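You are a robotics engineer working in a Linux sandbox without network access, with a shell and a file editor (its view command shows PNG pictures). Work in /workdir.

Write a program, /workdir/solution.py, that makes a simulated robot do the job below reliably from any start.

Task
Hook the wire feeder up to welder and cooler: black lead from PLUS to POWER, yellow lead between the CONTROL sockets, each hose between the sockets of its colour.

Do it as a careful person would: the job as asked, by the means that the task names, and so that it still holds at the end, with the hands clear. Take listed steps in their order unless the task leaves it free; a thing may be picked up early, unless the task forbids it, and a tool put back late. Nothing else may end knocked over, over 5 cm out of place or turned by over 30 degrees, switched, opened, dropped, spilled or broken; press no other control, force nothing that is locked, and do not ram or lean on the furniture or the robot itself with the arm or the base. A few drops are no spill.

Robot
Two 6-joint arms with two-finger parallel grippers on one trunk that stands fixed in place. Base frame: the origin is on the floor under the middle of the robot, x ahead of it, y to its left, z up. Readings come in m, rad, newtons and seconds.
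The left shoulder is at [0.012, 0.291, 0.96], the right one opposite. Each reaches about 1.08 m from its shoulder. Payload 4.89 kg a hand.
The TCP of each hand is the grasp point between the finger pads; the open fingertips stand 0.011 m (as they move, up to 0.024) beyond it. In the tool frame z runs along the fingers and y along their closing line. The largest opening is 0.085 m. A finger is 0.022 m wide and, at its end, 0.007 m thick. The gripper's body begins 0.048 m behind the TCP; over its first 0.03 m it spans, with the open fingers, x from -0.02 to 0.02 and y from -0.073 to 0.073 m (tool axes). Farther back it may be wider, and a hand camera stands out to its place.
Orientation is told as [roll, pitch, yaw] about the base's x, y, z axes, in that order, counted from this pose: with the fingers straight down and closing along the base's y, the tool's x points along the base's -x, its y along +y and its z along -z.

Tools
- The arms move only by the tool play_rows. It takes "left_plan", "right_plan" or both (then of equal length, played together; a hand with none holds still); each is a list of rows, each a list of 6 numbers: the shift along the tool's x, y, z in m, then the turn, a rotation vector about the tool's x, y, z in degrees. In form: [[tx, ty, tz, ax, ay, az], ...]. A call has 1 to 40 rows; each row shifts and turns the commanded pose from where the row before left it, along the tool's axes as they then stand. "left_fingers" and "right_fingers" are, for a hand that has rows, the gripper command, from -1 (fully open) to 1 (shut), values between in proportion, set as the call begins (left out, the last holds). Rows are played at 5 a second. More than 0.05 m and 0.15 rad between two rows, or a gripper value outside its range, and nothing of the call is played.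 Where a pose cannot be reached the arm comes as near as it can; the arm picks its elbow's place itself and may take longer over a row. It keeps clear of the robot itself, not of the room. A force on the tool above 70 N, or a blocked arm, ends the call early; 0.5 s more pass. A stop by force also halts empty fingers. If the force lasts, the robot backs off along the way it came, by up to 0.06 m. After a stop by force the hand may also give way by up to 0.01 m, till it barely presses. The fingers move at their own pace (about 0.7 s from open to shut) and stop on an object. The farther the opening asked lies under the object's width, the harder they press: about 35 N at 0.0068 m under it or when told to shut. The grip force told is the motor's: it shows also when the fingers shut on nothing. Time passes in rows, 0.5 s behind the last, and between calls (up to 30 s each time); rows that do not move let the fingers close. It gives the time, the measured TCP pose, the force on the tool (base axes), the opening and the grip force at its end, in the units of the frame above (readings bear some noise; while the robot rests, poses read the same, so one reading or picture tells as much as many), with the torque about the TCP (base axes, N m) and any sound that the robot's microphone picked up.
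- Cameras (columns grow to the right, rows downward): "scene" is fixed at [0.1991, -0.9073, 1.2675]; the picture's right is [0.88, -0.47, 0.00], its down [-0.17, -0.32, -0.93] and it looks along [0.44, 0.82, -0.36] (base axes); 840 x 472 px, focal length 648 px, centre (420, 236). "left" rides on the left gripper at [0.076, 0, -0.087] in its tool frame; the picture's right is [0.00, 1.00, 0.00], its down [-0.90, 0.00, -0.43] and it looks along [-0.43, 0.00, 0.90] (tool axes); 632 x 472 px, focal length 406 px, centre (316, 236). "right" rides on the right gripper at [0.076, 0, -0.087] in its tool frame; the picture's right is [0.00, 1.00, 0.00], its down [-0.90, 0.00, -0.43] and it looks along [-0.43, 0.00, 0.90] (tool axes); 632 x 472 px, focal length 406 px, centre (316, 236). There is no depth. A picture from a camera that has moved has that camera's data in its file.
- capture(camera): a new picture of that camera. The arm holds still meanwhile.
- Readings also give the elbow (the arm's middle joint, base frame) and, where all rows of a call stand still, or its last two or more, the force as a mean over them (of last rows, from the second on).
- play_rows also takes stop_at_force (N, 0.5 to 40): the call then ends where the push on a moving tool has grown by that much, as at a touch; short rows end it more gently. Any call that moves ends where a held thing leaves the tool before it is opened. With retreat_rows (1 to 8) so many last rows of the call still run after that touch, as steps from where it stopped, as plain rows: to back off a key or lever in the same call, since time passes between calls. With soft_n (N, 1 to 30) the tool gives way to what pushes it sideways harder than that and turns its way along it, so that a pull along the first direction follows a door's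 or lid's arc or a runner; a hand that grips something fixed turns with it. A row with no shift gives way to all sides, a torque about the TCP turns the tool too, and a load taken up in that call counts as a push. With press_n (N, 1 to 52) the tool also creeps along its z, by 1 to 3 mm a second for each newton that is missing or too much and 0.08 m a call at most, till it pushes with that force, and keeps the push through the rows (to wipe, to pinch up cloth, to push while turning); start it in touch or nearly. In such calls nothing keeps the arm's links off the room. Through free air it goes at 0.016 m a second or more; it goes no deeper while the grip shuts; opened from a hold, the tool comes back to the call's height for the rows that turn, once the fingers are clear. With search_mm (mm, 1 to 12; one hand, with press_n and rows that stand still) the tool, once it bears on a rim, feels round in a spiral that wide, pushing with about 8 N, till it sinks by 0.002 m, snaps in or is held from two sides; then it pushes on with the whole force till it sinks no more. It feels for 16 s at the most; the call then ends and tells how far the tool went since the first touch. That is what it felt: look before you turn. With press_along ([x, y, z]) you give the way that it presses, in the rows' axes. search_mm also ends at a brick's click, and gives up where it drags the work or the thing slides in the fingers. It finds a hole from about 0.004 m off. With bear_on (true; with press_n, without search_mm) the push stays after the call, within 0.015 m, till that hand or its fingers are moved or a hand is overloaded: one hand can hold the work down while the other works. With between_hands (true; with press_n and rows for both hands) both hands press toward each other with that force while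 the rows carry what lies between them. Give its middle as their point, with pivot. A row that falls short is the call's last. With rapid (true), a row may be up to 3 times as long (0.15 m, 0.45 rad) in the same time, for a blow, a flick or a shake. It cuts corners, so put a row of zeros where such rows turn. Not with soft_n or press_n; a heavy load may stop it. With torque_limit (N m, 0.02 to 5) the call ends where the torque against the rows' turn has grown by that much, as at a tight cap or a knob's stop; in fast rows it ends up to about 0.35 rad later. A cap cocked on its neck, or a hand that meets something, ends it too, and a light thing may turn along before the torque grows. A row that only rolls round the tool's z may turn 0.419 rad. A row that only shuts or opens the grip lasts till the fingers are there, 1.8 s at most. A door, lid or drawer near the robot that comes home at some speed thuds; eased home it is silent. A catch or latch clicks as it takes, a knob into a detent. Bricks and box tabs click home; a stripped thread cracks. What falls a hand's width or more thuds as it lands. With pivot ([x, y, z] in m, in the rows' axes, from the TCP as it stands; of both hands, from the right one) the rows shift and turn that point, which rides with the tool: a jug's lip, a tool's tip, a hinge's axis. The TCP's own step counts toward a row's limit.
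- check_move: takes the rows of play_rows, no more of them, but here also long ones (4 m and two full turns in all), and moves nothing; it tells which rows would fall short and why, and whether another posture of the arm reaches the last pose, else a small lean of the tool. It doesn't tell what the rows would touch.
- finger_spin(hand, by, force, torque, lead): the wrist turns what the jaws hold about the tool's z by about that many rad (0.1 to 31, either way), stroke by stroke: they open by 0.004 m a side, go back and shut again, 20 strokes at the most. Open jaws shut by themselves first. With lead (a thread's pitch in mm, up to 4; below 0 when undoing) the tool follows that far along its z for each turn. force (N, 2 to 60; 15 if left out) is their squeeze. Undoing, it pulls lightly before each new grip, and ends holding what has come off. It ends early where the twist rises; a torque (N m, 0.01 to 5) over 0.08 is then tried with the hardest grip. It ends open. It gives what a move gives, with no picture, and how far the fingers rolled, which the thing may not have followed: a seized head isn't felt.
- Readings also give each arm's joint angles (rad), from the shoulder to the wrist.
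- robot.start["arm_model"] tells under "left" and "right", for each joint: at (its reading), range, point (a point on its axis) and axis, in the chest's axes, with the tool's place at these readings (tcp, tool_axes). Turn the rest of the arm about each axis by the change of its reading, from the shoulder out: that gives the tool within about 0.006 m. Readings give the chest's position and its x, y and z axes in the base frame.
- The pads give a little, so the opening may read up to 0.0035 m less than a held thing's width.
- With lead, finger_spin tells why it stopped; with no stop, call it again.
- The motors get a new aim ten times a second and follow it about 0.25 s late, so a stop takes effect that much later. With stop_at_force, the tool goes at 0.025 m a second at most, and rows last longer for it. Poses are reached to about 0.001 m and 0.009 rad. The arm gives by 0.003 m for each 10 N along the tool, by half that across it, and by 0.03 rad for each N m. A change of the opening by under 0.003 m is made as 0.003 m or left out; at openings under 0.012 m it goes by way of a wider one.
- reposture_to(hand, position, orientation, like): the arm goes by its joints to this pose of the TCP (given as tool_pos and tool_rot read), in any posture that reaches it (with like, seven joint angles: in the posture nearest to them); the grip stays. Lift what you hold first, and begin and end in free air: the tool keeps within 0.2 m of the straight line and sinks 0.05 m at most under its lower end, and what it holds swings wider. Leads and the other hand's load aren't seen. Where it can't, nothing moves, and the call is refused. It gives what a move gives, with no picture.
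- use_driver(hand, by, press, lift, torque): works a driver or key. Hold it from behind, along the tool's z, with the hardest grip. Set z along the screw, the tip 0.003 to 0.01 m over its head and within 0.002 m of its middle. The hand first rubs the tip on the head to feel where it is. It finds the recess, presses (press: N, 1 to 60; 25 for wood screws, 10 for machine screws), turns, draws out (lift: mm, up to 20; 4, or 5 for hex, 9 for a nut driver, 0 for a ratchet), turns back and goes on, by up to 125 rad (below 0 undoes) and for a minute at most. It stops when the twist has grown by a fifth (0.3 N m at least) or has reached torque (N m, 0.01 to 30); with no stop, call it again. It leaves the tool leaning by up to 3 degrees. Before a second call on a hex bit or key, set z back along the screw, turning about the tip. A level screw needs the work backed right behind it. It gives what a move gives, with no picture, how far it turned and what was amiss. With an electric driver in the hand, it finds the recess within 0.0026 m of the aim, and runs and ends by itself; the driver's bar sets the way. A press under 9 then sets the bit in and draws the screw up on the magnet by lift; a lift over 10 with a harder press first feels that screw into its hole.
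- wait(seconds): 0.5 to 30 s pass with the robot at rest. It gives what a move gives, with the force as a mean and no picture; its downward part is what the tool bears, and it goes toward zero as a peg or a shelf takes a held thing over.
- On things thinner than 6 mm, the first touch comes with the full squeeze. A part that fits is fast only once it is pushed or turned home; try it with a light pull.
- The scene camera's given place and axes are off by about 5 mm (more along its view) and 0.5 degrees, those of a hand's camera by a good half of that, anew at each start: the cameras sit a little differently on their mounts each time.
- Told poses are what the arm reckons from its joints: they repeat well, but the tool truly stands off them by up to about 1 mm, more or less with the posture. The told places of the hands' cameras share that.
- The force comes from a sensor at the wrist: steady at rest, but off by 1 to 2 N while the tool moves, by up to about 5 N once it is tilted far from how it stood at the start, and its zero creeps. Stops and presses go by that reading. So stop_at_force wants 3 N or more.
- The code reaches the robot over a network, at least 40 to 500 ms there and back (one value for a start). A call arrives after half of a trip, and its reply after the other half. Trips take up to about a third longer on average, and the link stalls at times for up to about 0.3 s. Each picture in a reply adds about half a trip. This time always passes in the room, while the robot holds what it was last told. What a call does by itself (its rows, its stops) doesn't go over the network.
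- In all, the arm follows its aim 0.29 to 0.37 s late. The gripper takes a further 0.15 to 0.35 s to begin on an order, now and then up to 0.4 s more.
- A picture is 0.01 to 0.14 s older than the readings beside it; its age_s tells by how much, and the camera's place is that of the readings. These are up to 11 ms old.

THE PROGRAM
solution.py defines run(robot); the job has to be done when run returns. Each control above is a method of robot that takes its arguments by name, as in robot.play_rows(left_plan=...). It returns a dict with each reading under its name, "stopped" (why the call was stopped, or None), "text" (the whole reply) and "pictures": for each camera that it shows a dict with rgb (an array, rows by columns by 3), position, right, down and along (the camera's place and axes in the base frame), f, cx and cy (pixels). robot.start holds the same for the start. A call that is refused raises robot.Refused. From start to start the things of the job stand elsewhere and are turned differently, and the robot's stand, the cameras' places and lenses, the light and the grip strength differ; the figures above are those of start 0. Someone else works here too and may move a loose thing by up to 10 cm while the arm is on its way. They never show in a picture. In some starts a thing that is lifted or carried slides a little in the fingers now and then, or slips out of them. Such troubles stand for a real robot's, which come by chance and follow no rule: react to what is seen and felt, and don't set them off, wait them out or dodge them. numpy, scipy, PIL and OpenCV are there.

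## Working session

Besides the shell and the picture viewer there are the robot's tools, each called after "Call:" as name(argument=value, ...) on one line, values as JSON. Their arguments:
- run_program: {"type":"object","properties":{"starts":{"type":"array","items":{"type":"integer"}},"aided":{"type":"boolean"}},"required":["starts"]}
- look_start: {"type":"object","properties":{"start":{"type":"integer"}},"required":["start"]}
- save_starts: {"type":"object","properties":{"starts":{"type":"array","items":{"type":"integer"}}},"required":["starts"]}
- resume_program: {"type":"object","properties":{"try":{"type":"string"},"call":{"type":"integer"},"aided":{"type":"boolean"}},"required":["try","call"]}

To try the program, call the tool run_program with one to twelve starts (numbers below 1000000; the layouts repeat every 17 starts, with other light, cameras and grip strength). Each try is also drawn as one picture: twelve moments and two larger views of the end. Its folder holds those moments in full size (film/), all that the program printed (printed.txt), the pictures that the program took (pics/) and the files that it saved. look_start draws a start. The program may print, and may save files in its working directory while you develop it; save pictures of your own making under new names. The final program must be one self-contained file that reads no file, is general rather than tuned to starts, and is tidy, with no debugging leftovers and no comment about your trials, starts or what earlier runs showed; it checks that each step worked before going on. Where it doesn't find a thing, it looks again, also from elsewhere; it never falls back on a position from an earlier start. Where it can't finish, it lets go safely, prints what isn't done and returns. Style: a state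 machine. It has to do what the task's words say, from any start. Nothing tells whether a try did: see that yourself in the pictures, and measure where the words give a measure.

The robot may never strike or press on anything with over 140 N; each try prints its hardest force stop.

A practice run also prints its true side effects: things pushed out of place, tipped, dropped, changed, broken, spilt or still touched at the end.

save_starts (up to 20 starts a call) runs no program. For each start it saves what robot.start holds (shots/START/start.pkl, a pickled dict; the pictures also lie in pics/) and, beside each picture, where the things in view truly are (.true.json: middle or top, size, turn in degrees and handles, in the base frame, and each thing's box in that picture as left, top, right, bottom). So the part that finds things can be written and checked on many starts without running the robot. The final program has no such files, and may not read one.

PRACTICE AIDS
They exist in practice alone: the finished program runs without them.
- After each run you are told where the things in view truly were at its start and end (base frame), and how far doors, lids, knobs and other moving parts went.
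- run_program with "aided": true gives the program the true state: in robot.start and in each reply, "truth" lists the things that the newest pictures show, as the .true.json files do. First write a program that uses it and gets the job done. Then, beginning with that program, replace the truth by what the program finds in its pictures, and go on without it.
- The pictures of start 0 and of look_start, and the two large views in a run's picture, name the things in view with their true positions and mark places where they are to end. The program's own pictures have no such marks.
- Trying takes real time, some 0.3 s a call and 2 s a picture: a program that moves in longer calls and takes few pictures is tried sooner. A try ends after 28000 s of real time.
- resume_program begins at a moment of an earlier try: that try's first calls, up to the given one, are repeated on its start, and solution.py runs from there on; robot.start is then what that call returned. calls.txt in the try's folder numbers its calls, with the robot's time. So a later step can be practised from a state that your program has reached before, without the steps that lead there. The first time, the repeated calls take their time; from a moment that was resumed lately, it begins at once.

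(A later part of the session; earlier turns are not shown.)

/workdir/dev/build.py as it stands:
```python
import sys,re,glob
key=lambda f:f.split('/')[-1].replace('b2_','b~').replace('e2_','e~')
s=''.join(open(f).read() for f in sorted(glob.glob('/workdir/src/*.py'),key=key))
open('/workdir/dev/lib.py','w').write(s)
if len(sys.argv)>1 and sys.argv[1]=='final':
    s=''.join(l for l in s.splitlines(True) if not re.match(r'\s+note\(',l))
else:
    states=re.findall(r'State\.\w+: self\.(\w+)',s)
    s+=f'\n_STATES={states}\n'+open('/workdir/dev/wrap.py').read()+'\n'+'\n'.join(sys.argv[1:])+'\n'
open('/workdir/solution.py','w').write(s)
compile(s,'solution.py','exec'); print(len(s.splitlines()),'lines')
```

```bash
cd /workdir && cat src/e2_hand.py
```

```text
# ---------------------------------------------------------------- handling plugs

STIFFNESS = 3300.0            # of the arm against a push, N/m
SNAG = 12                     # the pull on a carried lead that stops the move
CLEAR, BARRED = 0.03, 1.0     # the clutter of a grip that does not count, and that rules it out


class Fill(Enum):
    EMPTY = auto()
    LOOSE = auto()            # a plug has been put in, but may not have latched
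    HOME = auto()


@dataclass(eq=False)
class Socket:
    name: str
    colour: str
    machine: Machine
    index: int                # among the machine's rings
    fill: Fill = Fill.EMPTY

    @property
    def centre(self):
        return self.machine.rings[self.index].centre

    @property
    def heading(self):
        return self.machine.heading

    @property
    def shape(self):
        return SHAPES[self.colour]

    @property
    def pose(self):
        return Pose(self.centre, level(self.heading))

    def plug_at(self, depth):
        """A plug in line with the socket, the tip of its pin that far in."""
        return Plug(self.colour, self.centre + (depth - self.shape.grip) * ahead(self.heading), self.heading)

    def depth(self, plug):
        return self.pose.local(plug.at(0))[0]


@dataclass
class Grip:
    pose: Pose
    width: float              # of what is taken
    opening: float            # on the way down
    clutter: float = 0.0      # the share of the fingers' way that other things seem to take


def grip_pose(axis_point, heading, pitch, depth, lean):
    """Puts the pads round an axis, so that the fingertips reach `depth` under it."""
    axes = facing(wrap(heading), lean + pitch)
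    reach = (lowest(0, lean) - depth) / np.cos(lean)
    return Pose(axis_point - reach * axes[:, 2], axes)


def share_taken(views, pose, lengthwise, across, heights, but=None):
    """The share of these columns, given in a tool's axes, in which a lead seems to be."""
    return occupied(views, pose.points(grid(lengthwise, across, heights)), but).reshape(-1, len(heights)).max(1).mean()


class Hand:
    """Plans grips, takes a plug, knows where it sits in the fingers and pushes it in."""

    def __init__(self, room):
        self.arm, self.room = room.arm, room
        self.held = self.colour = self.unloaded = None
        self.midline = 0.0    # where the camera sees the middle between the pads, along the tool's y
        self.higher = 0.0     # how much higher the bench was last felt than it is seen
        self.in_vain = []     # places where a grip has failed

    def barred(self, pose, width, views, colour, reach):
        """Whether a grip has failed here, or another lead passes over what it takes, within `reach` along it."""
        along, over = np.linspace(-reach, reach, 15), fingertip(width) - np.arange(width + 0.012, 0.06, 0.003)
        return (any(length(place - pose.place) < reach + 0.001 for place in self.in_vain)
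                or share_taken(views, pose, along, [-0.3 * width, 0.3 * width], over, colour) > 0.1)

    def clutter(self, pose, opening, views):
        """The share of the worse finger's way down that no view shows to be free. Seated plugs bar the way."""
        way = np.concatenate([pose.backed(back).points(hand_points(opening)) for back in np.arange(0, 0.05, 0.005)])
        if any(box.distance(way).min() < -0.002 for box in self.room.plug_boxes):
            return BARRED
        finger = opening / 2 + np.linspace(0.0005, 0.0085, 5)
        heights = fingertip(opening) - np.arange(0.002, 0.06, 0.003)
        return max(share_taken(views, pose, np.linspace(-PAD, PAD, 9), side * finger, heights) for side in (-1, 1))

    def best_grip(self, poses, width, views, colour, reach):
        """The first clear grip among `poses`, else the least cluttered; None if the hand can take none."""
        grips = []
        for pose in poses:
            if self.room.allows(pose, 0.005, 0.035) and self.room.allows(pose.backed(0.08), 0.01, 0.035):
                barred = self.barred(pose, width, views, colour, reach)
                for opening in width + np.array([0.012, 0.009, 0.006]):
                    grips.append(Grip(pose, width, opening, self.clutter(pose, opening, views) + BARRED * barred))
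                    if grips[-1].clutter < CLEAR:
                        return grips[-1]
        return min(grips, key=lambda grip: grip.clutter, default=None)

    def plug_grip(self, plug, views):
        shape = plug.shape
        depth = min(plug.middle[2] - self.room.bench_z - 0.001, shape.radius + 0.005)
        poses = (grip_pose(plug.at(shape.grip + back), plug.heading, plug.pitch, depth, lean)
                 for lean, back in product((LEAN, 28 * DEG), (0, 0.004, -0.003)))
        return self.best_grip(poses, 2 * shape.radius, views, plug.colour, 0.02)

    def cable_grip(self, plug, trace, views):
        radius = plug.shape.cable
        poses = (grip_pose(place, heading + turn, 0, radius - 0.001, lean)
                 for place, heading in trace for turn in (0, np.pi)
                 if abs(wrap(heading + turn - self.room.heading)) < 110 * DEG for lean in (6 * DEG, 22 * DEG))
        return self.best_grip(poses, 2 * radius, views, plug.colour, PAD)

    def best_roll(self, way, socket):
        """The poses of `way`, rolled about a socket's axis as far as it takes to clear the machine next to it."""
        def clearance(poses):
            return np.minimum(self.room.gaps(poses, 2 * socket.shape.radius + 0.012)[0], 0.006).round(3).sum()

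        ways = ([pose.rolled(socket.pose, roll * DEG) for pose in way] for roll in (0, 8, -8, 16, -16, 24, -24))
        return max(ways, key=lambda poses: (self.arm.reaches(poses[-1]), clearance(poses)))

    def centred(self, pose):
        return pose.shifted(-self.midline * pose.axes[:, 1])

    def descend(self, grip):
        """Lowers the fingers to `grip`, feeling for the bench. False, with the hand back up, where they can't."""
        arm, bench_z, goal = self.arm, self.room.bench_z, self.centred(grip.pose)
        arm.fingers(grip.opening)
        if not self.room.travel(goal.backed(0.06)):
            return False
        arm.settle(goal.backed(0.06))
        aim = goal.place[2] - lowest(0, goal.angles[1])
        deeper = 0.005 if aim < bench_z + 0.002 else 0.0
        free = (arm.line(goal.backed(0.012), 0.005, stop_at_force=4)
                and arm.line(goal.backed(-deeper), 0.002, stop_at_force=4))
        felt = arm.pose.place[2] - lowest(arm.opening, arm.pose.angles[1])
        note("touch", not free, felt - aim)
        if felt > aim + 0.002:
            self.in_vain.append(grip.pose.place)
            self.withdraw()
            return False
        if not free:
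            arm.line(arm.pose.backed(0.0018), 0.002)
        self.higher = felt - bench_z if deeper and not free else 0.0
        return True

    def slide(self, way, grip):
        """Runs the open fingers along the bench, by these poses, to `grip`. False, with the hand back up,
        where they are blocked."""
        self.arm.fingers(grip.width + 0.008)
        for pose in way + [grip.pose]:
            if not self.arm.line(self.centred(pose).shifted((self.higher + 0.0008) * UP), 0.004, stop_at_force=6):
                self.in_vain.append(grip.pose.place)
                self.let_go(grip.width)
                return False
        return True

    def close_on(self, grip):
        """Shuts the fingers; where they don't hold just what was meant, the hand goes back up."""
        self.arm.fingers(0)
        note("opening", self.arm.opening)
        if -0.0035 < self.arm.opening - grip.width < 0.002:
            return True
        self.in_vain.append(grip.pose.place)
        self.let_go(max(self.arm.opening, grip.width))
        return False

    def lift(self, height, views):
        """Raises the held plug to that height over the bench. A lead that hangs close by would ride up on the
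        fingers or the pin, so the hand first steps away from it. False where the lift is stopped."""
        arm, rise = self.arm, self.room.bench_z + height - self.plug.middle[2]
        floor = np.r_[arm.pose.backed(0.015).place[:2], self.room.bench_z]
        spokes = [Pose(floor, level(heading)) for heading in np.arange(0, 360, 10) * DEG]
        fan = grid(np.arange(0.008, 0.05, 0.002), [0], np.arange(0.024, 0.055, 0.003))
        hanging = [spoke.axes[:, 0] for spoke in spokes if occupied(views, spoke.points(fan), self.colour).max() > 0.5]
        away = -sum(hanging, np.zeros(3))
        way = [arm.pose.shifted(0.025 * ahead(bearing(away)) + share * rise * UP) for share in (0.15, 1)]
        note("away", float(length(away)) / 1e3, wrap(bearing(away) - self.plug.heading) / DEG / 1e3)
        if length(away) < 6.5 or not all(self.room.allows(pose, 0.02) for pose in way):
            way = [arm.pose.backed(rise / np.cos(LEAN))]
        return all(arm.line(pose, 0.005, stop_at_force=SNAG) for pose in way)

    def hold(self, plug):
        """Notes where `plug` sits in the hand; the pads centre it and line it up."""
        tool, self.colour = self.arm.pose, plug.colour
        x, _, z = tool.local(plug.middle)
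        self.held = Pose(np.array([x, self.midline, z]), facing(0, tool.angles[1] - plug.pitch).T)
        self.room.load = self.held.points(grid([plug.shape.grip], [-0.005, 0.005], [-0.005, 0.005]))

    @property
    def plug(self):
        pose = self.arm.pose @ self.held
        return Plug(self.colour, pose.place, bearing(pose.axes[:, 0]), np.arcsin(pose.axes[2, 0]))

    def pose_for(self, plug):
        """The tool's pose that puts the held plug where `plug` is."""
        return plug.pose @ self.held.inverse

    def let_go(self, width):
        self.arm.fingers(width + 0.012)
        self.held, self.room.load = None, np.zeros((0, 3))
        self.withdraw()

    def withdraw(self):
        """Takes the empty hand up out of the leads' reach. A lead that hangs on the fingers would drag its
        machines along, so the hand gives it slack till it drops off."""
        arm, free, top = self.arm, self.arm.force, self.arm.pose.backed(0.15)
        for _ in range(8):
            if arm.line(top, 0.005, stop_at_force=5):
                return
            slack = 0.02 * ahead(bearing(arm.force - free))
            note("hooked", arm.force - free, float(length(top.place - arm.pose.place)))
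            if self.room.allows(arm.pose.shifted(slack), 0.005):
                arm.nudge(slack, 0.005, stop_at_force=8)
                top = top.shifted(slack)

    def tare(self):
        self.arm.play([], rest=3)
        self.unloaded = self.arm.force

    def load(self, socket):
        """The hand's push on a socket: inward, to the left and up."""
        return (self.unloaded - self.arm.force) @ level(socket.heading)

    def step(self, socket, inward, rigid):
        """A short move into a socket. A rigid grip gives way to side forces; a plug pushed from
        behind would buckle that way, so there the hand keeps to the socket's axis."""
        sideways = self.load(socket)[1:] / STIFFNESS if rigid else socket.pose.local(self.plug.middle)[1:]
        self.arm.nudge(level(socket.heading) @ np.r_[inward, -0.5 * sideways], rest=3)
        note("push", socket.depth(self.plug), self.load(socket), socket.pose.local(self.plug.middle)[1:] * 1000)

    def push(self, socket, force, depth, rigid=True):
        """Pushes, step by step, till a latch snaps or up to that force or depth."""
        snaps = self.arm.snaps
        for _ in range(25):
            missing = force - self.load(socket)[0]
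            if self.arm.snaps > snaps or missing < 0 or socket.depth(self.plug) > depth:
                break
            self.step(socket, min(0.003, 0.0005 + missing / STIFFNESS), rigid)

    def ease(self, socket, rigid=True):
        for _ in range(3):
            if abs(self.load(socket)[0]) > 4:
                self.step(socket, -0.85 * self.load(socket)[0] / STIFFNESS, rigid)


class Eyes:
    """Takes the hand's camera to where it can see, and finds the plugs with it."""

    def __init__(self, room, survey):
        self.arm, self.room, self.survey = room.arm, room, survey
        self.mirages = []     # places where a close look showed that what seemed a plug is none

    def go_to(self, poses):
        """Goes to the first of `poses` that the hand can take; False if there is none."""
        return any(self.room.allows(pose, 0.015) and self.room.travel(pose) for pose in poses)

    def view(self, hidden=()):
        solids = [box.corners for box in self.room.boxes + list(hidden)]
        return BenchView(self.arm.picture(), self.survey.mount, self.room.bench_z, solids)

    def study(self, machine):
        """Adds close views of a machine's sockets to the survey, and gives them."""
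        views = []
        for turn, dip in ((30, 42), (0, 55), (0, 24), (-30, 42), (15, 32), (-15, 32), (0, 42)):
            if len(views) >= 4 and min(map(self.survey.close_sightings, machine.rings)) >= 2:
                break
            if self.go_to(viewpoint(machine.centre, machine.heading + turn * DEG, dip * DEG, distance,
                                    CAMERA_DIP + (5 - dip) * DEG) for distance in (0.25, 0.29, 0.33)):
                views.append(self.survey.add(self.arm.picture()))
                self.room.update()
        return views

    def locate(self, machine):
        """Looks whether a machine still stands where it did; one that doesn't is measured anew."""
        views = []
        for turn in (0, 25, -25):
            if self.go_to(viewpoint(machine.centre, machine.heading + turn * DEG, 40 * DEG, distance, 30 * DEG)
                          for distance in (0.3, 0.35)):
                views.append(View(self.arm.picture(), self.survey.mount))
                seen = seek_machine(views, machine)
                note("locate", len(machine.rings), seen and float(seen.gap_to(machine)))
                if seen and len(views) == 1 and seen.gap_to(machine) < 0.0015:
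                    return
                if seen:
                    machine.rings = seen.rings
                    self.room.update()

    def search(self, sockets, wanted, turn):
        """Loose plugs for these sockets, each with the view that shows it, sought from above the bench
        at one place after another. A doubtful one is given only where there is no clear one. What lies
        far from the machines counts for less: it may be something seen past the bench's edge."""
        heading, found = self.room.heading, []
        row = Pose(np.mean([socket.centre for socket in sockets], 0) - SOCKET_HEIGHT * UP, level(heading))
        for back, right in ((0.16, 0.03), (0.16, 0.25), (0.16, -0.2), (0.35, 0.03), (0.16, 0.45)):
            spot = row.points(np.array([-back, -right, 0]))
            if self.go_to(viewpoint(spot, heading + turn, 66 * DEG, distance, 10 * DEG) for distance in (0.42, 0.36)):
                view = self.view(self.room.plug_boxes)
                for plug in find_plugs(view, sockets[0].colour):
                    plug.score -= 0.35 * ramp(-row.local(plug.middle)[0], 0.23, 0.3)
                    if all(length(plug.middle - place) > 0.015 for place in self.mirages):
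                        found.append((plug, view))
            found.sort(key=lambda sighting: -sighting[0].score)
            clear = [(plug, view) for k, (plug, view) in enumerate(found)
                     if plug.score > 0.75 and not any(other.overlaps(plug) for other, _ in found[:k])]
            if len(clear) >= wanted:
                break
        return clear[:wanted] or [(plug, view) for plug, view in found[:1] if plug.score > 0.5]

    def examine(self, guess, overview, flip):
        """A loose plug's pose from a side view and one from above, and these views; None where they don't show it."""
        side = (np.sign(wrap(self.room.heading - guess.heading)) or 1) * (-1 if flip else 1)
        plug, views = guess, []
        for turns, dip, lean in (((55, -55, 90, -90, 130, -130), 50 * DEG, 24 * DEG),
                                 ((0, 20, -20, 45, -45, 90, -90, 150), 66 * DEG, 14 * DEG)):
            if not self.go_to(viewpoint(plug.at(0.035), plug.heading + side * turn * DEG, dip, distance, lean)
                              for turn in turns for distance in (0.2, 0.25)):
                return None, views
            views.append(self.view())
            plug = triangulate(overview, views[0], guess) if len(views) == 1 else settle_plug(views, plug)
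        likeness = max(plug_likeness(view, plug) for view in views)
        note("likeness", likeness, plug)
        return (plug if plug.score > 0.4 and max(likeness + 0.3, plug.score) > 0.8 else None), views

    def look_along(self, plug):
        """Views of a plug's cable and what is round it; the last is from straight behind."""
        return [self.view() for turns in ((-35, 35), (0, 15, -15))
                if self.go_to(viewpoint(plug.at(0.11), self.room.heading + turn * DEG, 68 * DEG, distance, 8 * DEG)
                              for turn in turns for distance in (0.4, 0.34))]

    def in_hand(self, plug):
        """The held plug as the camera sees it. Unless it has clearly slid, only its side is taken from the picture."""
        views = [self.view([Box(self.arm.pose, (-PAD, -0.03, -0.03), (PAD, 0.03, fingertip(self.arm.opening)))])]
        kept = fit_plug(views, plug, UNMOVED, (0.004, 0.002, 0.001))
        starts = [plug.moved([forward, 0, 0, 0, pitch * DEG])
                  for forward, pitch in ((0, 0), (0.008, 0), (-0.008, 0), (0, 18), (0, -18))]
        slid = max((fit_plug(views, start, IN_HAND) for start in starts), key=lambda fit: fit.score)
        note("hold", kept, slid)
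        if slid.score > kept.score + 0.2 and length(slid.at(0) - plug.at(0)) > 0.0025:
            return slid
        return plug.moved([0, plug.pose.local(kept.middle)[1] * (kept.score > 0.4), 0, 0, 0])

    def in_socket(self, socket):
        """The plug that sits in a socket, from the best pair of views; None where none shows."""
        views, best = [], None
        starts = [socket.plug_at(socket.shape.pin - out).moved([0, 0, -0.4 * out, 0, 15 * out])
                  for out in (0, 0.004, 0.008)]
        for turn in (-28, 28, 0, -55, 55):
            if self.go_to(viewpoint(starts[0].middle, socket.heading + turn * DEG, dip * DEG, distance, 16 * DEG)
                          for dip, distance in ((62, 0.22), (58, 0.25), (54, 0.3))):
                view = self.view()
                fits = [fit_plug([other, view], start, IN_SOCKET) for other in views for start in starts]
                best = max(fits + [best] * bool(best), key=lambda fit: fit.score, default=None)
                views.append(view)
            if best and (best.score > 0.75 or best.score < 0.3 and len(views) > 2):
                break
        note("socket", socket, best and (socket.depth(best) - socket.shape.pin), best)
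        return best if best and best.score > 0.45 else None


def lead_maps(views, floor, colour):
    """Two look-up trees of these places on the bench: those under a hanging lead, and with them those
    where a lead of another colour lies."""
    high = np.max([occupied(views, floor + height * UP) for height in np.arange(0.024, 0.055, 0.004)], 0) > 0.5
    low = occupied(views, floor + 0.004 * UP, colour) > 0.5
    return cKDTree(floor[high, :2]), cKDTree(floor[high | low, :2])


def drag_goal(room, plug, hold, sockets, views, least):
    """Where the hand, with a plug's cable at the pose `hold`, goes to move the plug by at least that much to
    a clear place near the first of its sockets. A short piece of cable carries the plug; a long one only tows it."""
    socket, other = sockets
    row = Pose(np.r_[socket.centre[:2], room.bench_z], level(room.heading))
    floor = row.points(grid(np.arange(-0.33, 0.02, 0.003), np.arange(-0.33, 0.33, 0.003), [0]))
    hanging, leads = lead_maps(views, floor, plug.colour)
    offset = (plug.middle - hold.points(np.array([0, 0, fingertip(0)]))) * [1, 1, 0]
    tips, span = plug.middle - offset, length(offset)
    stiff, stance = ramp(span, 0.13, 0.08), wrap(hold.angles[0] - room.heading)
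    turn = level(stiff * (np.clip(stance + wrap(room.heading - plug.heading), -100 * DEG, 100 * DEG) - stance))

    def cost(shift):
        held = tips + shift
        towed = unit(offset - shift + 1e-9) * min(span, length(offset - shift))
        middle = held + stiff * turn @ offset + (1 - stiff) * towed
        body = middle + np.arange(-0.04, 0.021, 0.01)[:, None] * unit(middle - held + 1e-9)
        way = np.linspace(tips, held, 12)[:, :2]
        crowded = ramp(leads.query(body[:, :2])[0], 0.04, 0.016).mean()
        crossed = 0.3 * ramp(hanging.query(way)[0].min(), 0.02, 0.008)
        crossed += 0.1 * ramp(leads.query(way)[0].min(), 0.008, 0.003)
        far = 0.5 * length(shift) + 0.3 * length(middle - row.place)
        unmoved = ramp(length(middle - plug.middle), least, least - 0.02)
        off_limits = ramp(row.local(middle)[0], -0.09, -0.06) + ramp(row.local(held)[0], -0.28, -0.33)
        taut = ramp(length(held - other.centre) + span, 0.34, 0.42) * (other.fill is not Fill.EMPTY)
        return crowded + crossed + far + unmoved + off_limits + taut

    shifts = grid(np.arange(-0.16, 0.07, 0.01), np.arange(-0.16, 0.165, 0.01), [0]) @ row.axes.T
    for shift in sorted(shifts, key=cost):
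        goal = Pose(tips + shift + turn @ (hold.place - tips), turn @ hold.axes)
        gaps, _ = room.gaps([hold.toward(goal, share) for share in np.linspace(0, 1, 12)])
        if gaps.min() > 0.004 and room.arm.reaches(goal):
            note("drag", float(stiff), row.local(plug.middle)[:2] * 1000, shift @ row.axes * 1000, float(cost(shift)))
            return goal
    return hold
```

```bash
cd /workdir && cp -r src dev/src_v020 && python3 dev/build.py && cat dev/wrap.py | head -80
```

```text
1805 lines

# ---- development wrapper (never part of the final file)
import pickle as _pickle, traceback as _tb, time as _time
np.set_printoptions(suppress=True, linewidth=200)
_LOG = []
import builtins as _bi
_TXT = open('log.txt', 'w')
def print(*a): _bi.print(*a, file=_TXT, flush=True)
_S = {'clock': 0, 'truth': [], 'state': '', 'job': None, 'set': []}
def _mm(x): return np.round(np.asarray(x) * 1e3, 1).tolist()
def _true_plugs(colour=None):
    out = []
    for t in _S['truth'] or []:
        if 'plug' in t['name'] and (colour is None or t['name'].startswith(colour)):
            c = t['name'].split()[0]; h = (t['yaw'] + 90) * DEG; p = (t.get('tilt', 90) - 90) * DEG
            out.append(Plug(c, np.array(t['centre']) + level(h, p)[:, 0] * (SHAPES[c].length / 2 - SHAPES[c].grip), h, p))
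    return out
def _vs(p):
    T = _true_plugs(p.colour)
    if not T: return ''
    t = min(T, key=lambda t: length(t.middle - p.middle))
    return f"err {_mm(t.pose.local(p.middle))} h {wrap(p.heading - t.heading) / DEG:.1f} p {t.pitch / DEG:.1f}"
class _Proxy:
    def __init__(s, r): s.r = r; s.start = r.start; s.Refused = r.Refused; s.n = 0; _S['proxy'] = s
    def play_rows(s, **k):
        s.n += 1; rep = s.r.play_rows(**k); _S['clock'] = rep['clock']; _S['rep'] = rep
        if rep['stopped'] and k.get('stop_at_force', 99) > 5 or rep.get('heard') or 'leant' in rep['text'] or 'search_mm' in k:
            print(f"   [{s.n}] stop:", str(rep['stopped'])[:70], 'heard:', rep.get('heard'), 'LEANT' * ('leant' in rep['text']))
        return rep
    def capture(s, **k):
        s.n += 1; rep = s.r.capture(**k); _S['truth'] = rep.get('truth'); j = _S['job']
        pic = dict(rep['pictures'][k['camera']]); pic['rgb'] = cv2.imencode('.png', np.ascontiguousarray(pic['rgb']))[1]
        m = j.eyes.survey.mount if j.eyes else Pose(np.zeros(3), np.eye(3)); held = j.hand and j.hand.held
        _LOG.append(dict(n=s.n, state=_S['state'], picture=pic, truth=rep.get('truth'), pose=(j.arm.pose.place, j.arm.pose.axes), opening=j.arm.opening,
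            mount=(m.place, m.axes), colour=j.lead.sockets[0].colour if j.lead else None, held=(held.place, held.axes) if held else None,
            machines={n: [(r.colour, r.centre, r.heading) for r in m.rings] for n, m in j.room.machines.items()} if j.room else None,
            bench=j.room.bench_z if j.room else None, plugged=[(q.name, q.colour, q.centre, q.heading, q.fill is not Fill.EMPTY) for q in j.sockets]))
        return rep
    def __getattr__(s, name): return getattr(s.r, name)
def _fmt(x, j):
    if isinstance(x, Plug):
        if j.hand.held is not None:
            c = j.hand.plug; return f"sc {x.score:.2f} d {_mm(c.pose.local(x.middle))} dp {(x.pitch - c.pitch) / DEG:.1f} {_vs(x)}"
        m = min((q for q in j.sockets if q.colour == x.colour), key=lambda q: length(q.centre - x.middle))
        return f"{x.colour} sc {x.score:.2f} at {np.round(Pose(m.centre - SOCKET_HEIGHT * UP, level(m.heading)).local(x.middle) * 1e3).astype(int).tolist()} {m.name[0]}.{m.name.split()[1]} h {wrap(x.heading - m.heading) / DEG:.0f} p {x.pitch / DEG:.0f} {_vs(x)}"
    if isinstance(x, Grip): return f"grip open {x.opening * 1e3:.0f} lean {x.pose.angles[1] / DEG:.0f} clutter {x.clutter:.2f}"
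    if isinstance(x, np.ndarray): return str(np.round(x, 1).tolist())
    if isinstance(x, float): return f"{x * 1e3:.1f}"
    if isinstance(x, (list, tuple)): return '; '.join(_fmt(y, j) for y in x if not isinstance(y, View))
    if isinstance(x, Socket): return x.name
    return str(x)
def note(tag, *things): print(f"   [{_S['proxy'].n}] {tag}", *[_fmt(t, _S['job']) for t in things])
def _spy(cls, name, state=False):
    f = getattr(cls, name)
    def g(o, *a, **k):
        if state: _S['state'] = name
        r = f(o, *a, **k); j = _S['job']
        if state:
            if name not in ('choose', 'park'): print(f"[{_S['proxy'].n}] t={_S['clock']:.0f} {name} -> {r.name}")
            if name == 'survey' and j.room:
                m = j.eyes.survey.mount
                print('   mount', _mm(m.place), np.round(turn_between(np.eye(3), m.axes) / DEG, 2), 'bench', _mm(j.room.bench_z),
                      [(n, round(m.heading / DEG, 1), _mm([r.centre[2] - 0.785 for r in m.rings])) for n, m in j.room.machines.items()])
        elif name == 'setback': _S['set'].append(j.lead.name[:3] + ':' + j.state.name)
        else: note(name, r)
        return r
    setattr(cls, name, g)
for _n in _STATES: _spy(Job, _n, True)
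_spy(Eyes, 'search'); _spy(Job, 'pair_up'); _spy(Hand, 'plug_grip'); _spy(Job, 'setback')
_f0 = Job.fault
def _f1(j, e): print(_tb.format_exc()); _bi.print('FAULT', _tb.format_exc()[-500:]); return _f0(j, e)
Job.fault = _f1
def run(robot):
    j = Job(_Proxy(robot)); _S['job'] = j
    try: j.run()
    except Exception: print(_tb.format_exc()); _bi.print(_tb.format_exc()[-600:])
    _bi.print('RESULT', [q.name for q in j.sockets if q.fill is not Fill.HOME], ' '.join(_S['set']), 'rounds', j.rounds, 'clock', round(_S['clock']))
    _pickle.dump(_LOG, open('log.pkl', 'wb'))
```

Call:
run_program(starts=[53,54,56,58,59,61,62,63,64,65,66,67], aided=false)

```text
start 53: the program ran to its end; ended at 863 s after 458 calls; force stops 0; side effects: none; picture: runs/020_start53/film.png
truly, at the start (base frame, m): black lead middle [0.394, 0.012, 0.746]; black plug middle [0.448, 0.123, 0.75], turned -54.0 degrees; black plug middle [0.514, 0.044, 0.75], turned -47.0 degrees; yellow lead middle [0.51, -0.088, 0.744]; yellow plug middle [0.59, 0.009, 0.749], turned -68.0 degrees; yellow plug middle [0.636, -0.101, 0.749], turned -66.0 degrees; blue hose middle [0.695, -0.287, 0.745]; blue plug middle [0.732, -0.164, 0.748], turned -45.0 degrees; blue plug middle [0.817, -0.249, 0.748], turned -45.0 degrees; red hose middle [0.839, -0.325, 0.745]; red plug middle [0.885, -0.206, 0.748], turned -49.0 degrees; red plug middle [0.964, -0.297, 0.748], turned -49.0 degrees; welder middle [0.689, 0.21, 0.891], turned -43.0 degrees
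truly, at the end (base frame, m): black lead middle [0.562, -0.034, 0.771]; black plug middle [0.584, 0.098, 0.785], turned -42.0 degrees; black plug middle [0.694, -0.008, 0.785], turned -47.0 degrees; yellow lead middle [0.606, -0.067, 0.762]; yellow plug middle [0.632, 0.056, 0.786], turned -43.0 degrees; yellow plug middle [0.735, -0.047, 0.785], turned -47.0 degrees; blue hose middle [0.771, -0.21, 0.771]; blue plug middle [0.777, -0.085, 0.786], turned -46.0 degrees; blue plug middle [0.913, -0.178, 0.786], turned -48.0 degrees; red hose middle [0.817, -0.259, 0.773]; red plug middle [0.816, -0.126, 0.786], turned -45.0 degrees; red plug middle [0.966, -0.237, 0.786], turned -49.0 degrees; welder middle [0.689, 0.21, 0.891], turned -43.0 degrees; wire feeder middle [0.864, 0.037, 0.808], turned -46.0 degrees
RESULT [] red:INSERT blu:INSERT rounds 1 clock 863

start 54: the program ran to its end; ended at 851 s after 408 calls; force stops 0; side effects: none; picture: runs/020_start54/film.png
truly, at the start (base frame, m): black lead middle [0.451, -0.116, 0.746]; black plug middle [0.489, 0.006, 0.75], turned -45.0 degrees; black plug middle [0.573, -0.08, 0.75], turned -45.0 degrees; yellow lead middle [0.608, -0.251, 0.744]; yellow plug middle [0.617, -0.126, 0.749], turned -32.0 degrees; yellow plug middle [0.718, -0.19, 0.749], turned -32.0 degrees; blue hose middle [0.732, -0.388, 0.745]; blue plug middle [0.744, -0.261, 0.748], turned -33.0 degrees; blue plug middle [0.845, -0.327, 0.748], turned -33.0 degrees; red hose middle [0.791, -0.537, 0.744]; red plug middle [0.813, -0.411, 0.748], turned -38.0 degrees; red plug middle [0.908, -0.484, 0.748], turned -37.0 degrees; welder middle [0.717, 0.097, 0.891], turned -45.0 degrees
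truly, at the end (base frame, m): black lead middle [0.578, -0.143, 0.772]; black plug middle [0.608, -0.012, 0.785], turned -44.0 degrees; black plug middle [0.707, -0.122, 0.785], turned -47.0 degrees; yellow lead middle [0.622, -0.182, 0.765]; yellow plug middle [0.655, -0.055, 0.786], turned -45.0 degrees; yellow plug middle [0.747, -0.161, 0.785], turned -47.0 degrees; blue hose middle [0.784, -0.33, 0.771]; blue plug middle [0.789, -0.199, 0.786], turned -46.0 degrees; blue plug middle [0.927, -0.304, 0.786], turned -47.0 degrees; red hose middle [0.831, -0.377, 0.773]; red plug middle [0.827, -0.24, 0.786], turned -45.0 degrees; red plug middle [0.982, -0.362, 0.786], turned -48.0 degrees; welder middle [0.717, 0.097, 0.891], turned -45.0 degrees; wire feeder middle [0.876, -0.078, 0.808], turned -47.0 degrees
RESULT []  rounds 1 clock 851

start 56: the program ran to its end; ended at 755 s after 391 calls; force stops 0; side effects: none; picture: runs/020_start56/film.png
truly, at the start (base frame, m): black lead middle [0.432, -0.011, 0.746]; black plug middle [0.433, 0.117, 0.75], turned -28.0 degrees; black plug middle [0.539, 0.06, 0.75], turned -28.0 degrees; yellow lead middle [0.565, -0.098, 0.744]; yellow plug middle [0.599, 0.023, 0.749], turned -44.0 degrees; yellow plug middle [0.685, -0.061, 0.749], turned -44.0 degrees; blue hose middle [0.655, -0.256, 0.745]; blue plug middle [0.719, -0.146, 0.748], turned -58.0 degrees; blue plug middle [0.782, -0.248, 0.748], turned -58.0 degrees; red hose middle [0.751, -0.353, 0.745]; red plug middle [0.844, -0.264, 0.748], turned -75.0 degrees; red plug middle [0.876, -0.38, 0.748], turned -74.0 degrees; welder middle [0.677, 0.21, 0.891], turned -43.0 degrees
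truly, at the end (base frame, m): black lead middle [0.572, -0.026, 0.771]; black plug middle [0.573, 0.096, 0.785], turned -41.0 degrees; black plug middle [0.71, 0.021, 0.785], turned -46.0 degrees; yellow lead middle [0.618, -0.058, 0.761]; yellow plug middle [0.622, 0.055, 0.786], turned -43.0 degrees; yellow plug middle [0.752, -0.017, 0.785], turned -46.0 degrees; blue hose middle [0.755, -0.194, 0.77]; blue plug middle [0.794, -0.054, 0.786], turned -45.0 degrees; blue plug middle [0.887, -0.2, 0.786], turned -53.0 degrees; red hose middle [0.799, -0.242, 0.774]; red plug middle [0.833, -0.095, 0.786], turned -45.0 degrees; red plug middle [0.936, -0.263, 0.786], turned -54.0 degrees; welder middle [0.677, 0.21, 0.891], turned -43.0 degrees
RESULT []  rounds 1 clock 755

start 58: the program ran to its end; ended at 1869 s after 989 calls; force stops 0; side effects: none; picture: runs/020_start58/film.png
truly, at the start (base frame, m): black lead middle [0.488, -0.034, 0.746]; black plug middle [0.467, 0.092, 0.75], turned -19.0 degrees; black plug middle [0.581, 0.053, 0.75], turned -19.0 degrees; yellow lead middle [0.616, -0.258, 0.744]; yellow plug middle [0.648, -0.136, 0.749], turned -43.0 degrees; yellow plug middle [0.735, -0.218, 0.749], turned -43.0 degrees; blue hose middle [0.666, -0.255, 0.747]; blue plug middle [0.708, -0.133, 0.748], turned -46.0 degrees; blue plug middle [0.789, -0.222, 0.748], turned -47.0 degrees; red hose middle [0.66, -0.379, 0.75]; red plug middle [0.677, -0.253, 0.75], turned -38.0 degrees; red plug middle [0.778, -0.326, 0.748], turned -37.0 degrees; welder middle [0.69, 0.206, 0.891], turned -45.0 degrees; wire feeder middle [0.856, 0.023, 0.808], turned -46.0 degrees
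truly, at the end (base frame, m): black lead middle [0.556, -0.04, 0.771]; black plug middle [0.583, 0.096, 0.785], turned -43.0 degrees; black plug middle [0.687, -0.024, 0.785], turned -47.0 degrees; yellow lead middle [0.605, -0.086, 0.779]; yellow plug middle [0.63, 0.052, 0.785], turned -42.0 degrees; yellow plug middle [0.727, -0.064, 0.786], turned -46.0 degrees; blue hose middle [0.597, -0.18, 0.758]; blue plug middle [0.77, -0.1, 0.785], turned -45.0 degrees; blue plug middle [0.501, -0.279, 0.641], turned -171.0 degrees; red hose middle [0.797, -0.276, 0.772]; red plug middle [0.81, -0.14, 0.786], turned -44.0 degrees; red plug middle [0.941, -0.263, 0.786], turned -50.0 degrees; welder middle [0.69, 0.206, 0.891], turned -45.0 degrees; wire feeder middle [0.856, 0.023, 0.808], turned -46.0 degrees
RESULT ['cooler SUPPLY'] red:INSERT blu:DRAG blu:DRAG blu:FIND blu:FIND blu:FIND blu:FIND blu:FIND blu:FIND blu:FIND blu:FIND blu:FIND blu:FIND blu:FIND blu:FIND blu:FIND blu:FIND blu:FIND blu:FIND blu:FIND blu:FIND blu:FIND blu:FIND blu:FIND blu:FIND blu:FIND blu:FIND blu:FIND blu:FIND blu:FIND rounds 3 clock 1869

start 59: the program ran to its end; ended at 918 s after 457 calls; force stops 0; side effects: none; picture: runs/020_start59/film.png
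truly, at the start (base frame, m): black lead middle [0.354, -0.119, 0.745]; black plug middle [0.399, 0.0, 0.75], turned -49.0 degrees; black plug middle [0.478, -0.09, 0.75], turned -49.0 degrees; yellow lead middle [0.573, -0.205, 0.744]; yellow plug middle [0.562, -0.08, 0.749], turned -23.0 degrees; yellow plug middle [0.672, -0.127, 0.749], turned -23.0 degrees; blue hose middle [0.756, -0.344, 0.747]; blue plug middle [0.764, -0.209, 0.748], turned -32.0 degrees; blue plug middle [0.889, -0.306, 0.748], turned -47.0 degrees; red hose middle [0.747, -0.348, 0.747]; red plug middle [0.867, -0.287, 0.748], turned -89.0 degrees; red plug middle [0.851, -0.417, 0.748], turned -92.0 degrees; welder middle [0.655, 0.186, 0.891], turned -43.0 degrees
truly, at the end (base frame, m): black lead middle [0.52, -0.064, 0.774]; black plug middle [0.551, 0.074, 0.786], turned -43.0 degrees; black plug middle [0.65, -0.052, 0.786], turned -47.0 degrees; yellow lead middle [0.566, -0.101, 0.766]; yellow plug middle [0.599, 0.032, 0.786], turned -43.0 degrees; yellow plug middle [0.691, -0.089, 0.785], turned -46.0 degrees; blue hose middle [0.724, -0.269, 0.769]; blue plug middle [0.734, -0.127, 0.786], turned -45.0 degrees; blue plug middle [0.858, -0.251, 0.786], turned -45.0 degrees; red hose middle [0.768, -0.31, 0.768]; red plug middle [0.773, -0.167, 0.786], turned -44.0 degrees; red plug middle [0.913, -0.308, 0.786], turned -47.0 degrees; welder middle [0.655, 0.186, 0.891], turned -43.0 degrees; wire feeder middle [0.819, -0.003, 0.808], turned -45.0 degrees
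RESULT [] red:DRAG blu:FOLLOW rounds 1 clock 918

start 61: the program ran to its end; ended at 1203 s after 608 calls; force stops 0; side effects: none; picture: runs/020_start61/film.png
truly, at the start (base frame, m): black lead middle [0.326, -0.005, 0.746]; black plug middle [0.417, 0.084, 0.75], turned -74.0 degrees; black plug middle [0.451, -0.032, 0.75], turned -74.0 degrees; yellow lead middle [0.535, -0.198, 0.746]; yellow plug middle [0.64, -0.119, 0.749], turned -79.0 degrees; yellow plug middle [0.65, -0.251, 0.75], turned -86.0 degrees; blue hose middle [0.64, -0.282, 0.745]; blue plug middle [0.698, -0.166, 0.748], turned -54.0 degrees; blue plug middle [0.765, -0.266, 0.748], turned -53.0 degrees; red hose middle [0.804, -0.42, 0.745]; red plug middle [0.882, -0.319, 0.748], turned -66.0 degrees; red plug middle [0.931, -0.428, 0.748], turned -66.0 degrees; welder middle [0.648, 0.184, 0.891], turned -40.0 degrees
truly, at the end (base frame, m): black lead middle [0.519, -0.071, 0.772]; black plug middle [0.549, 0.066, 0.785], turned -40.0 degrees; black plug middle [0.651, -0.063, 0.786], turned -49.0 degrees; yellow lead middle [0.564, -0.104, 0.763]; yellow plug middle [0.6, 0.027, 0.786], turned -39.0 degrees; yellow plug middle [0.691, -0.103, 0.786], turned -48.0 degrees; blue hose middle [0.728, -0.267, 0.771]; blue plug middle [0.731, -0.143, 0.786], turned -47.0 degrees; blue plug middle [0.871, -0.232, 0.786], turned -49.0 degrees; red hose middle [0.773, -0.314, 0.772]; red plug middle [0.771, -0.183, 0.786], turned -46.0 degrees; red plug middle [0.923, -0.292, 0.786], turned -50.0 degrees; welder middle [0.648, 0.184, 0.891], turned -40.0 degrees; wire feeder middle [0.821, -0.021, 0.808], turned -47.0 degrees
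RESULT [] yel:DRAG yel:DESCEND yel:DRAG yel:INSERT yel:INSERT red:INSERT blu:DRAG rounds 1 clock 1203

start 62: the program ran to its end; ended at 893 s after 486 calls; force stops 0; side effects: none; picture: runs/020_start62/film.png
truly, at the start (base frame, m): black lead middle [0.431, -0.062, 0.746]; black plug middle [0.478, 0.057, 0.75], turned -49.0 degrees; black plug middle [0.556, -0.034, 0.75], turned -49.0 degrees; yellow lead middle [0.626, -0.179, 0.746]; yellow plug middle [0.623, -0.052, 0.75], turned -25.0 degrees; yellow plug middle [0.731, -0.109, 0.749], turned -29.0 degrees; blue hose middle [0.609, -0.18, 0.747]; blue plug middle [0.688, -0.077, 0.748], turned -64.0 degrees; blue plug middle [0.735, -0.189, 0.749], turned -66.0 degrees; red hose middle [0.877, -0.43, 0.745]; red plug middle [0.924, -0.312, 0.748], turned -50.0 degrees; red plug middle [1.002, -0.403, 0.748], turned -50.0 degrees; welder middle [0.712, 0.164, 0.891], turned -48.0 degrees
truly, at the end (base frame, m): black lead middle [0.579, -0.07, 0.774]; black plug middle [0.598, 0.061, 0.786], turned -47.0 degrees; black plug middle [0.716, -0.049, 0.786], turned -48.0 degrees; yellow lead middle [0.627, -0.113, 0.762]; yellow plug middle [0.642, 0.015, 0.786], turned -48.0 degrees; yellow plug middle [0.757, -0.088, 0.785], turned -46.0 degrees; blue hose middle [0.783, -0.252, 0.774]; blue plug middle [0.798, -0.127, 0.786], turned -46.0 degrees; blue plug middle [0.924, -0.221, 0.786], turned -55.0 degrees; red hose middle [0.824, -0.299, 0.769]; red plug middle [0.838, -0.167, 0.786], turned -46.0 degrees; red plug middle [0.97, -0.286, 0.786], turned -55.0 degrees; welder middle [0.712, 0.164, 0.891], turned -48.0 degrees; wire feeder middle [0.885, -0.004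, 0.808], turned -46.0 degrees
RESULT [] red:INSERT blu:INSERT blu:PRESS rounds 1 clock 893

start 63: the program ran to its end; ended at 928 s after 489 calls; force stops 0; side effects: none; picture: runs/020_start63/film.png
truly, at the start (base frame, m): black lead middle [0.477, -0.118, 0.746]; black plug middle [0.543, -0.009, 0.75], turned -59.0 degrees; black plug middle [0.605, -0.112, 0.75], turned -59.0 degrees; yellow lead middle [0.68, -0.239, 0.744]; yellow plug middle [0.736, -0.125, 0.749], turned -55.0 degrees; yellow plug middle [0.805, -0.223, 0.749], turned -55.0 degrees; blue hose middle [0.727, -0.29, 0.747]; blue plug middle [0.777, -0.172, 0.748], turned -51.0 degrees; blue plug middle [0.852, -0.266, 0.748], turned -51.0 degrees; red hose middle [0.862, -0.419, 0.745]; red plug middle [0.938, -0.316, 0.748], turned -65.0 degrees; red plug middle [0.989, -0.425, 0.748], turned -65.0 degrees; welder middle [0.72, 0.173, 0.891], turned -41.0 degrees
truly, at the end (base frame, m): black lead middle [0.597, -0.073, 0.769]; black plug middle [0.62, 0.057, 0.785], turned -41.0 degrees; black plug middle [0.729, -0.045, 0.785], turned -49.0 degrees; yellow lead middle [0.64, -0.111, 0.773]; yellow plug middle [0.67, 0.017, 0.785], turned -41.0 degrees; yellow plug middle [0.767, -0.086, 0.786], turned -49.0 degrees; blue hose middle [0.787, -0.26, 0.772]; blue plug middle [0.807, -0.126, 0.786], turned -48.0 degrees; blue plug middle [0.927, -0.248, 0.786], turned -48.0 degrees; red hose middle [0.854, -0.301, 0.82]; red plug middle [0.844, -0.168, 0.786], turned -49.0 degrees; red plug middle [0.98, -0.308, 0.786], turned -47.0 degrees; welder middle [0.72, 0.173, 0.891], turned -41.0 degrees; wire feeder middle [0.9, -0.008, 0.808], turned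 -49.0 degrees
RESULT [] red:INSERT blu:DRAG blu:DRAG rounds 1 clock 928

start 64: the program ran to its end; ended at 1076 s after 506 calls; force stops 0; side effects: none; picture: runs/020_start64/film.png
truly, at the start (base frame, m): black lead middle [0.456, -0.057, 0.746]; black plug middle [0.466, 0.07, 0.75], turned -33.0 degrees; black plug middle [0.567, 0.005, 0.75], turned -33.0 degrees; yellow lead middle [0.56, -0.16, 0.744]; yellow plug middle [0.621, -0.05, 0.749], turned -57.0 degrees; yellow plug middle [0.686, -0.151, 0.749], turned -57.0 degrees; blue hose middle [0.705, -0.316, 0.745]; blue plug middle [0.735, -0.191, 0.748], turned -41.0 degrees; blue plug middle [0.824, -0.272, 0.748], turned -41.0 degrees; red hose middle [0.743, -0.352, 0.747]; red plug middle [0.794, -0.234, 0.748], turned -50.0 degrees; red plug middle [0.863, -0.325, 0.748], turned -47.0 degrees; welder middle [0.704, 0.197, 0.891], turned -30.0 degrees
truly, at the end (base frame, m): black lead middle [0.599, -0.078, 0.772]; black plug middle [0.626, 0.065, 0.785], turned -31.0 degrees; black plug middle [0.718, -0.056, 0.785], turned -43.0 degrees; yellow lead middle [0.645, -0.101, 0.763]; yellow plug middle [0.682, 0.034, 0.786], turned -31.0 degrees; yellow plug middle [0.761, -0.093, 0.785], turned -41.0 degrees; blue hose middle [0.779, -0.265, 0.77]; blue plug middle [0.805, -0.127, 0.786], turned -42.0 degrees; blue plug middle [0.91, -0.249, 0.786], turned -44.0 degrees; red hose middle [0.829, -0.311, 0.773]; red plug middle [0.846, -0.166, 0.786], turned -41.0 degrees; red plug middle [0.966, -0.305, 0.786], turned -46.0 degrees; welder middle [0.704, 0.197, 0.891], turned -30.0 degrees; wire feeder middle [0.884, 0.0, 0.808], turned -43.0 degrees
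RESULT [] yel:INSERT yel:DESCEND yel:DRAG red:INSERT rounds 1 clock 1076

start 65: the program ran to its end; ended at 1008 s after 432 calls; force stops 0; side effects: none; picture: runs/020_start65/film.png
truly, at the start (base frame, m): black lead middle [0.437, -0.048, 0.746]; black plug middle [0.474, 0.074, 0.75], turned -45.0 degrees; black plug middle [0.559, -0.01, 0.75], turned -45.0 degrees; yellow lead middle [0.594, -0.134, 0.744]; yellow plug middle [0.629, -0.013, 0.749], turned -44.0 degrees; yellow plug middle [0.715, -0.096, 0.749], turned -44.0 degrees; blue hose middle [0.705, -0.278, 0.745]; blue plug middle [0.759, -0.163, 0.748], turned -53.0 degrees; blue plug middle [0.831, -0.259, 0.748], turned -53.0 degrees; red hose middle [0.928, -0.483, 0.745]; red plug middle [0.882, -0.364, 0.748], turned -7.0 degrees; red plug middle [1.001, -0.378, 0.748], turned -6.0 degrees; welder middle [0.711, 0.17, 0.891], turned -43.0 degrees
truly, at the end (base frame, m): black lead middle [0.585, -0.077, 0.773]; black plug middle [0.606, 0.058, 0.786], turned -42.0 degrees; black plug middle [0.719, -0.057, 0.785], turned -47.0 degrees; yellow lead middle [0.631, -0.113, 0.762]; yellow plug middle [0.654, 0.016, 0.785], turned -43.0 degrees; yellow plug middle [0.76, -0.096, 0.786], turned -47.0 degrees; blue hose middle [0.792, -0.264, 0.77]; blue plug middle [0.802, -0.134, 0.785], turned -46.0 degrees; blue plug middle [0.934, -0.238, 0.786], turned -49.0 degrees; red hose middle [0.838, -0.313, 0.773]; red plug middle [0.841, -0.175, 0.786], turned -45.0 degrees; red plug middle [0.986, -0.298, 0.786], turned -49.0 degrees; welder middle [0.711, 0.17, 0.891], turned -43.0 degrees; wire feeder middle [0.889, -0.012, 0.808], turned -46.0 degrees
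RESULT [] yel:DRAG rounds 1 clock 1007

start 66: the program ran to its end; ended at 1188 s after 598 calls; force stops 0; side effects: none; picture: runs/020_start66/film.png
truly, at the start (base frame, m): black lead middle [0.447, 0.076, 0.746]; black plug middle [0.533, 0.17, 0.75], turned -71.0 degrees; black plug middle [0.573, 0.057, 0.75], turned -71.0 degrees; yellow lead middle [0.613, -0.072, 0.744]; yellow plug middle [0.674, 0.038, 0.749], turned -57.0 degrees; yellow plug middle [0.739, -0.063, 0.749], turned -57.0 degrees; blue hose middle [0.715, -0.213, 0.745]; blue plug middle [0.806, -0.124, 0.748], turned -73.0 degrees; blue plug middle [0.84, -0.239, 0.748], turned -73.0 degrees; red hose middle [0.852, -0.358, 0.745]; red plug middle [0.932, -0.258, 0.748], turned -67.0 degrees; red plug middle [0.979, -0.369, 0.748], turned -67.0 degrees
truly, at the end (base frame, m): black lead middle [0.618, -0.021, 0.771]; black plug middle [0.665, 0.116, 0.785], turned -45.0 degrees; black plug middle [0.74, -0.018, 0.785], turned -48.0 degrees; yellow lead middle [0.662, -0.054, 0.764]; yellow plug middle [0.711, 0.072, 0.786], turned -46.0 degrees; yellow plug middle [0.782, -0.057, 0.786], turned -46.0 degrees; blue hose middle [0.826, -0.216, 0.77]; blue plug middle [0.822, -0.096, 0.786], turned -46.0 degrees; blue plug middle [0.972, -0.174, 0.786], turned -51.0 degrees; red hose middle [0.871, -0.264, 0.771]; red plug middle [0.862, -0.136, 0.786], turned -46.0 degrees; red plug middle [1.024, -0.235, 0.786], turned -51.0 degrees; welder middle [0.774, 0.224, 0.891], turned -45.0 degrees; wire feeder middle [0.91, 0.027, 0.808], turned -47.0 degrees
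RESULT [] yel:DRAG yel:GRIP yel:DRAG yel:DRAG yel:DRAG red:INSERT blu:DRAG rounds 1 clock 1188

start 67: the program ran to its end; ended at 828 s after 417 calls; force stops 0; side effects: none; picture: runs/020_start67/film.png
truly, at the start (base frame, m): black lead middle [0.421, -0.019, 0.746]; black plug middle [0.394, 0.105, 0.75], turned -16.0 degrees; black plug middle [0.509, 0.073, 0.75], turned -15.0 degrees; yellow lead middle [0.507, -0.197, 0.744]; yellow plug middle [0.538, -0.075, 0.749], turned -42.0 degrees; yellow plug middle [0.627, -0.156, 0.749], turned -42.0 degrees; blue hose middle [0.62, -0.278, 0.747]; blue plug middle [0.679, -0.167, 0.748], turned -56.0 degrees; blue plug middle [0.745, -0.257, 0.748], turned -54.0 degrees; red hose middle [0.692, -0.353, 0.745]; red plug middle [0.72, -0.229, 0.748], turned -41.0 degrees; red plug middle [0.811, -0.307, 0.748], turned -41.0 degrees; welder middle [0.668, 0.188, 0.891], turned -46.0 degrees; wire feeder middle [0.842, 0.018, 0.808], turned -43.0 degrees
truly, at the end (base frame, m): black lead middle [0.539, -0.054, 0.774]; black plug middle [0.557, 0.082, 0.786], turned -45.0 degrees; black plug middle [0.675, -0.036, 0.786], turned -45.0 degrees; yellow lead middle [0.586, -0.093, 0.764]; yellow plug middle [0.602, 0.037, 0.785], turned -46.0 degrees; yellow plug middle [0.718, -0.073, 0.785], turned -44.0 degrees; blue hose middle [0.723, -0.252, 0.773]; blue plug middle [0.762, -0.109, 0.786], turned -43.0 degrees; blue plug middle [0.851, -0.256, 0.786], turned -49.0 degrees; red hose middle [0.771, -0.297, 0.77]; red plug middle [0.803, -0.147, 0.786], turned -42.0 degrees; red plug middle [0.904, -0.315, 0.786], turned -50.0 degrees; welder middle [0.668, 0.188, 0.891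], turned -46.0 degrees; wire feeder middle [0.842, 0.018, 0.808], turned -43.0 degrees
RESULT [] red:INSERT rounds 1 clock 828
```

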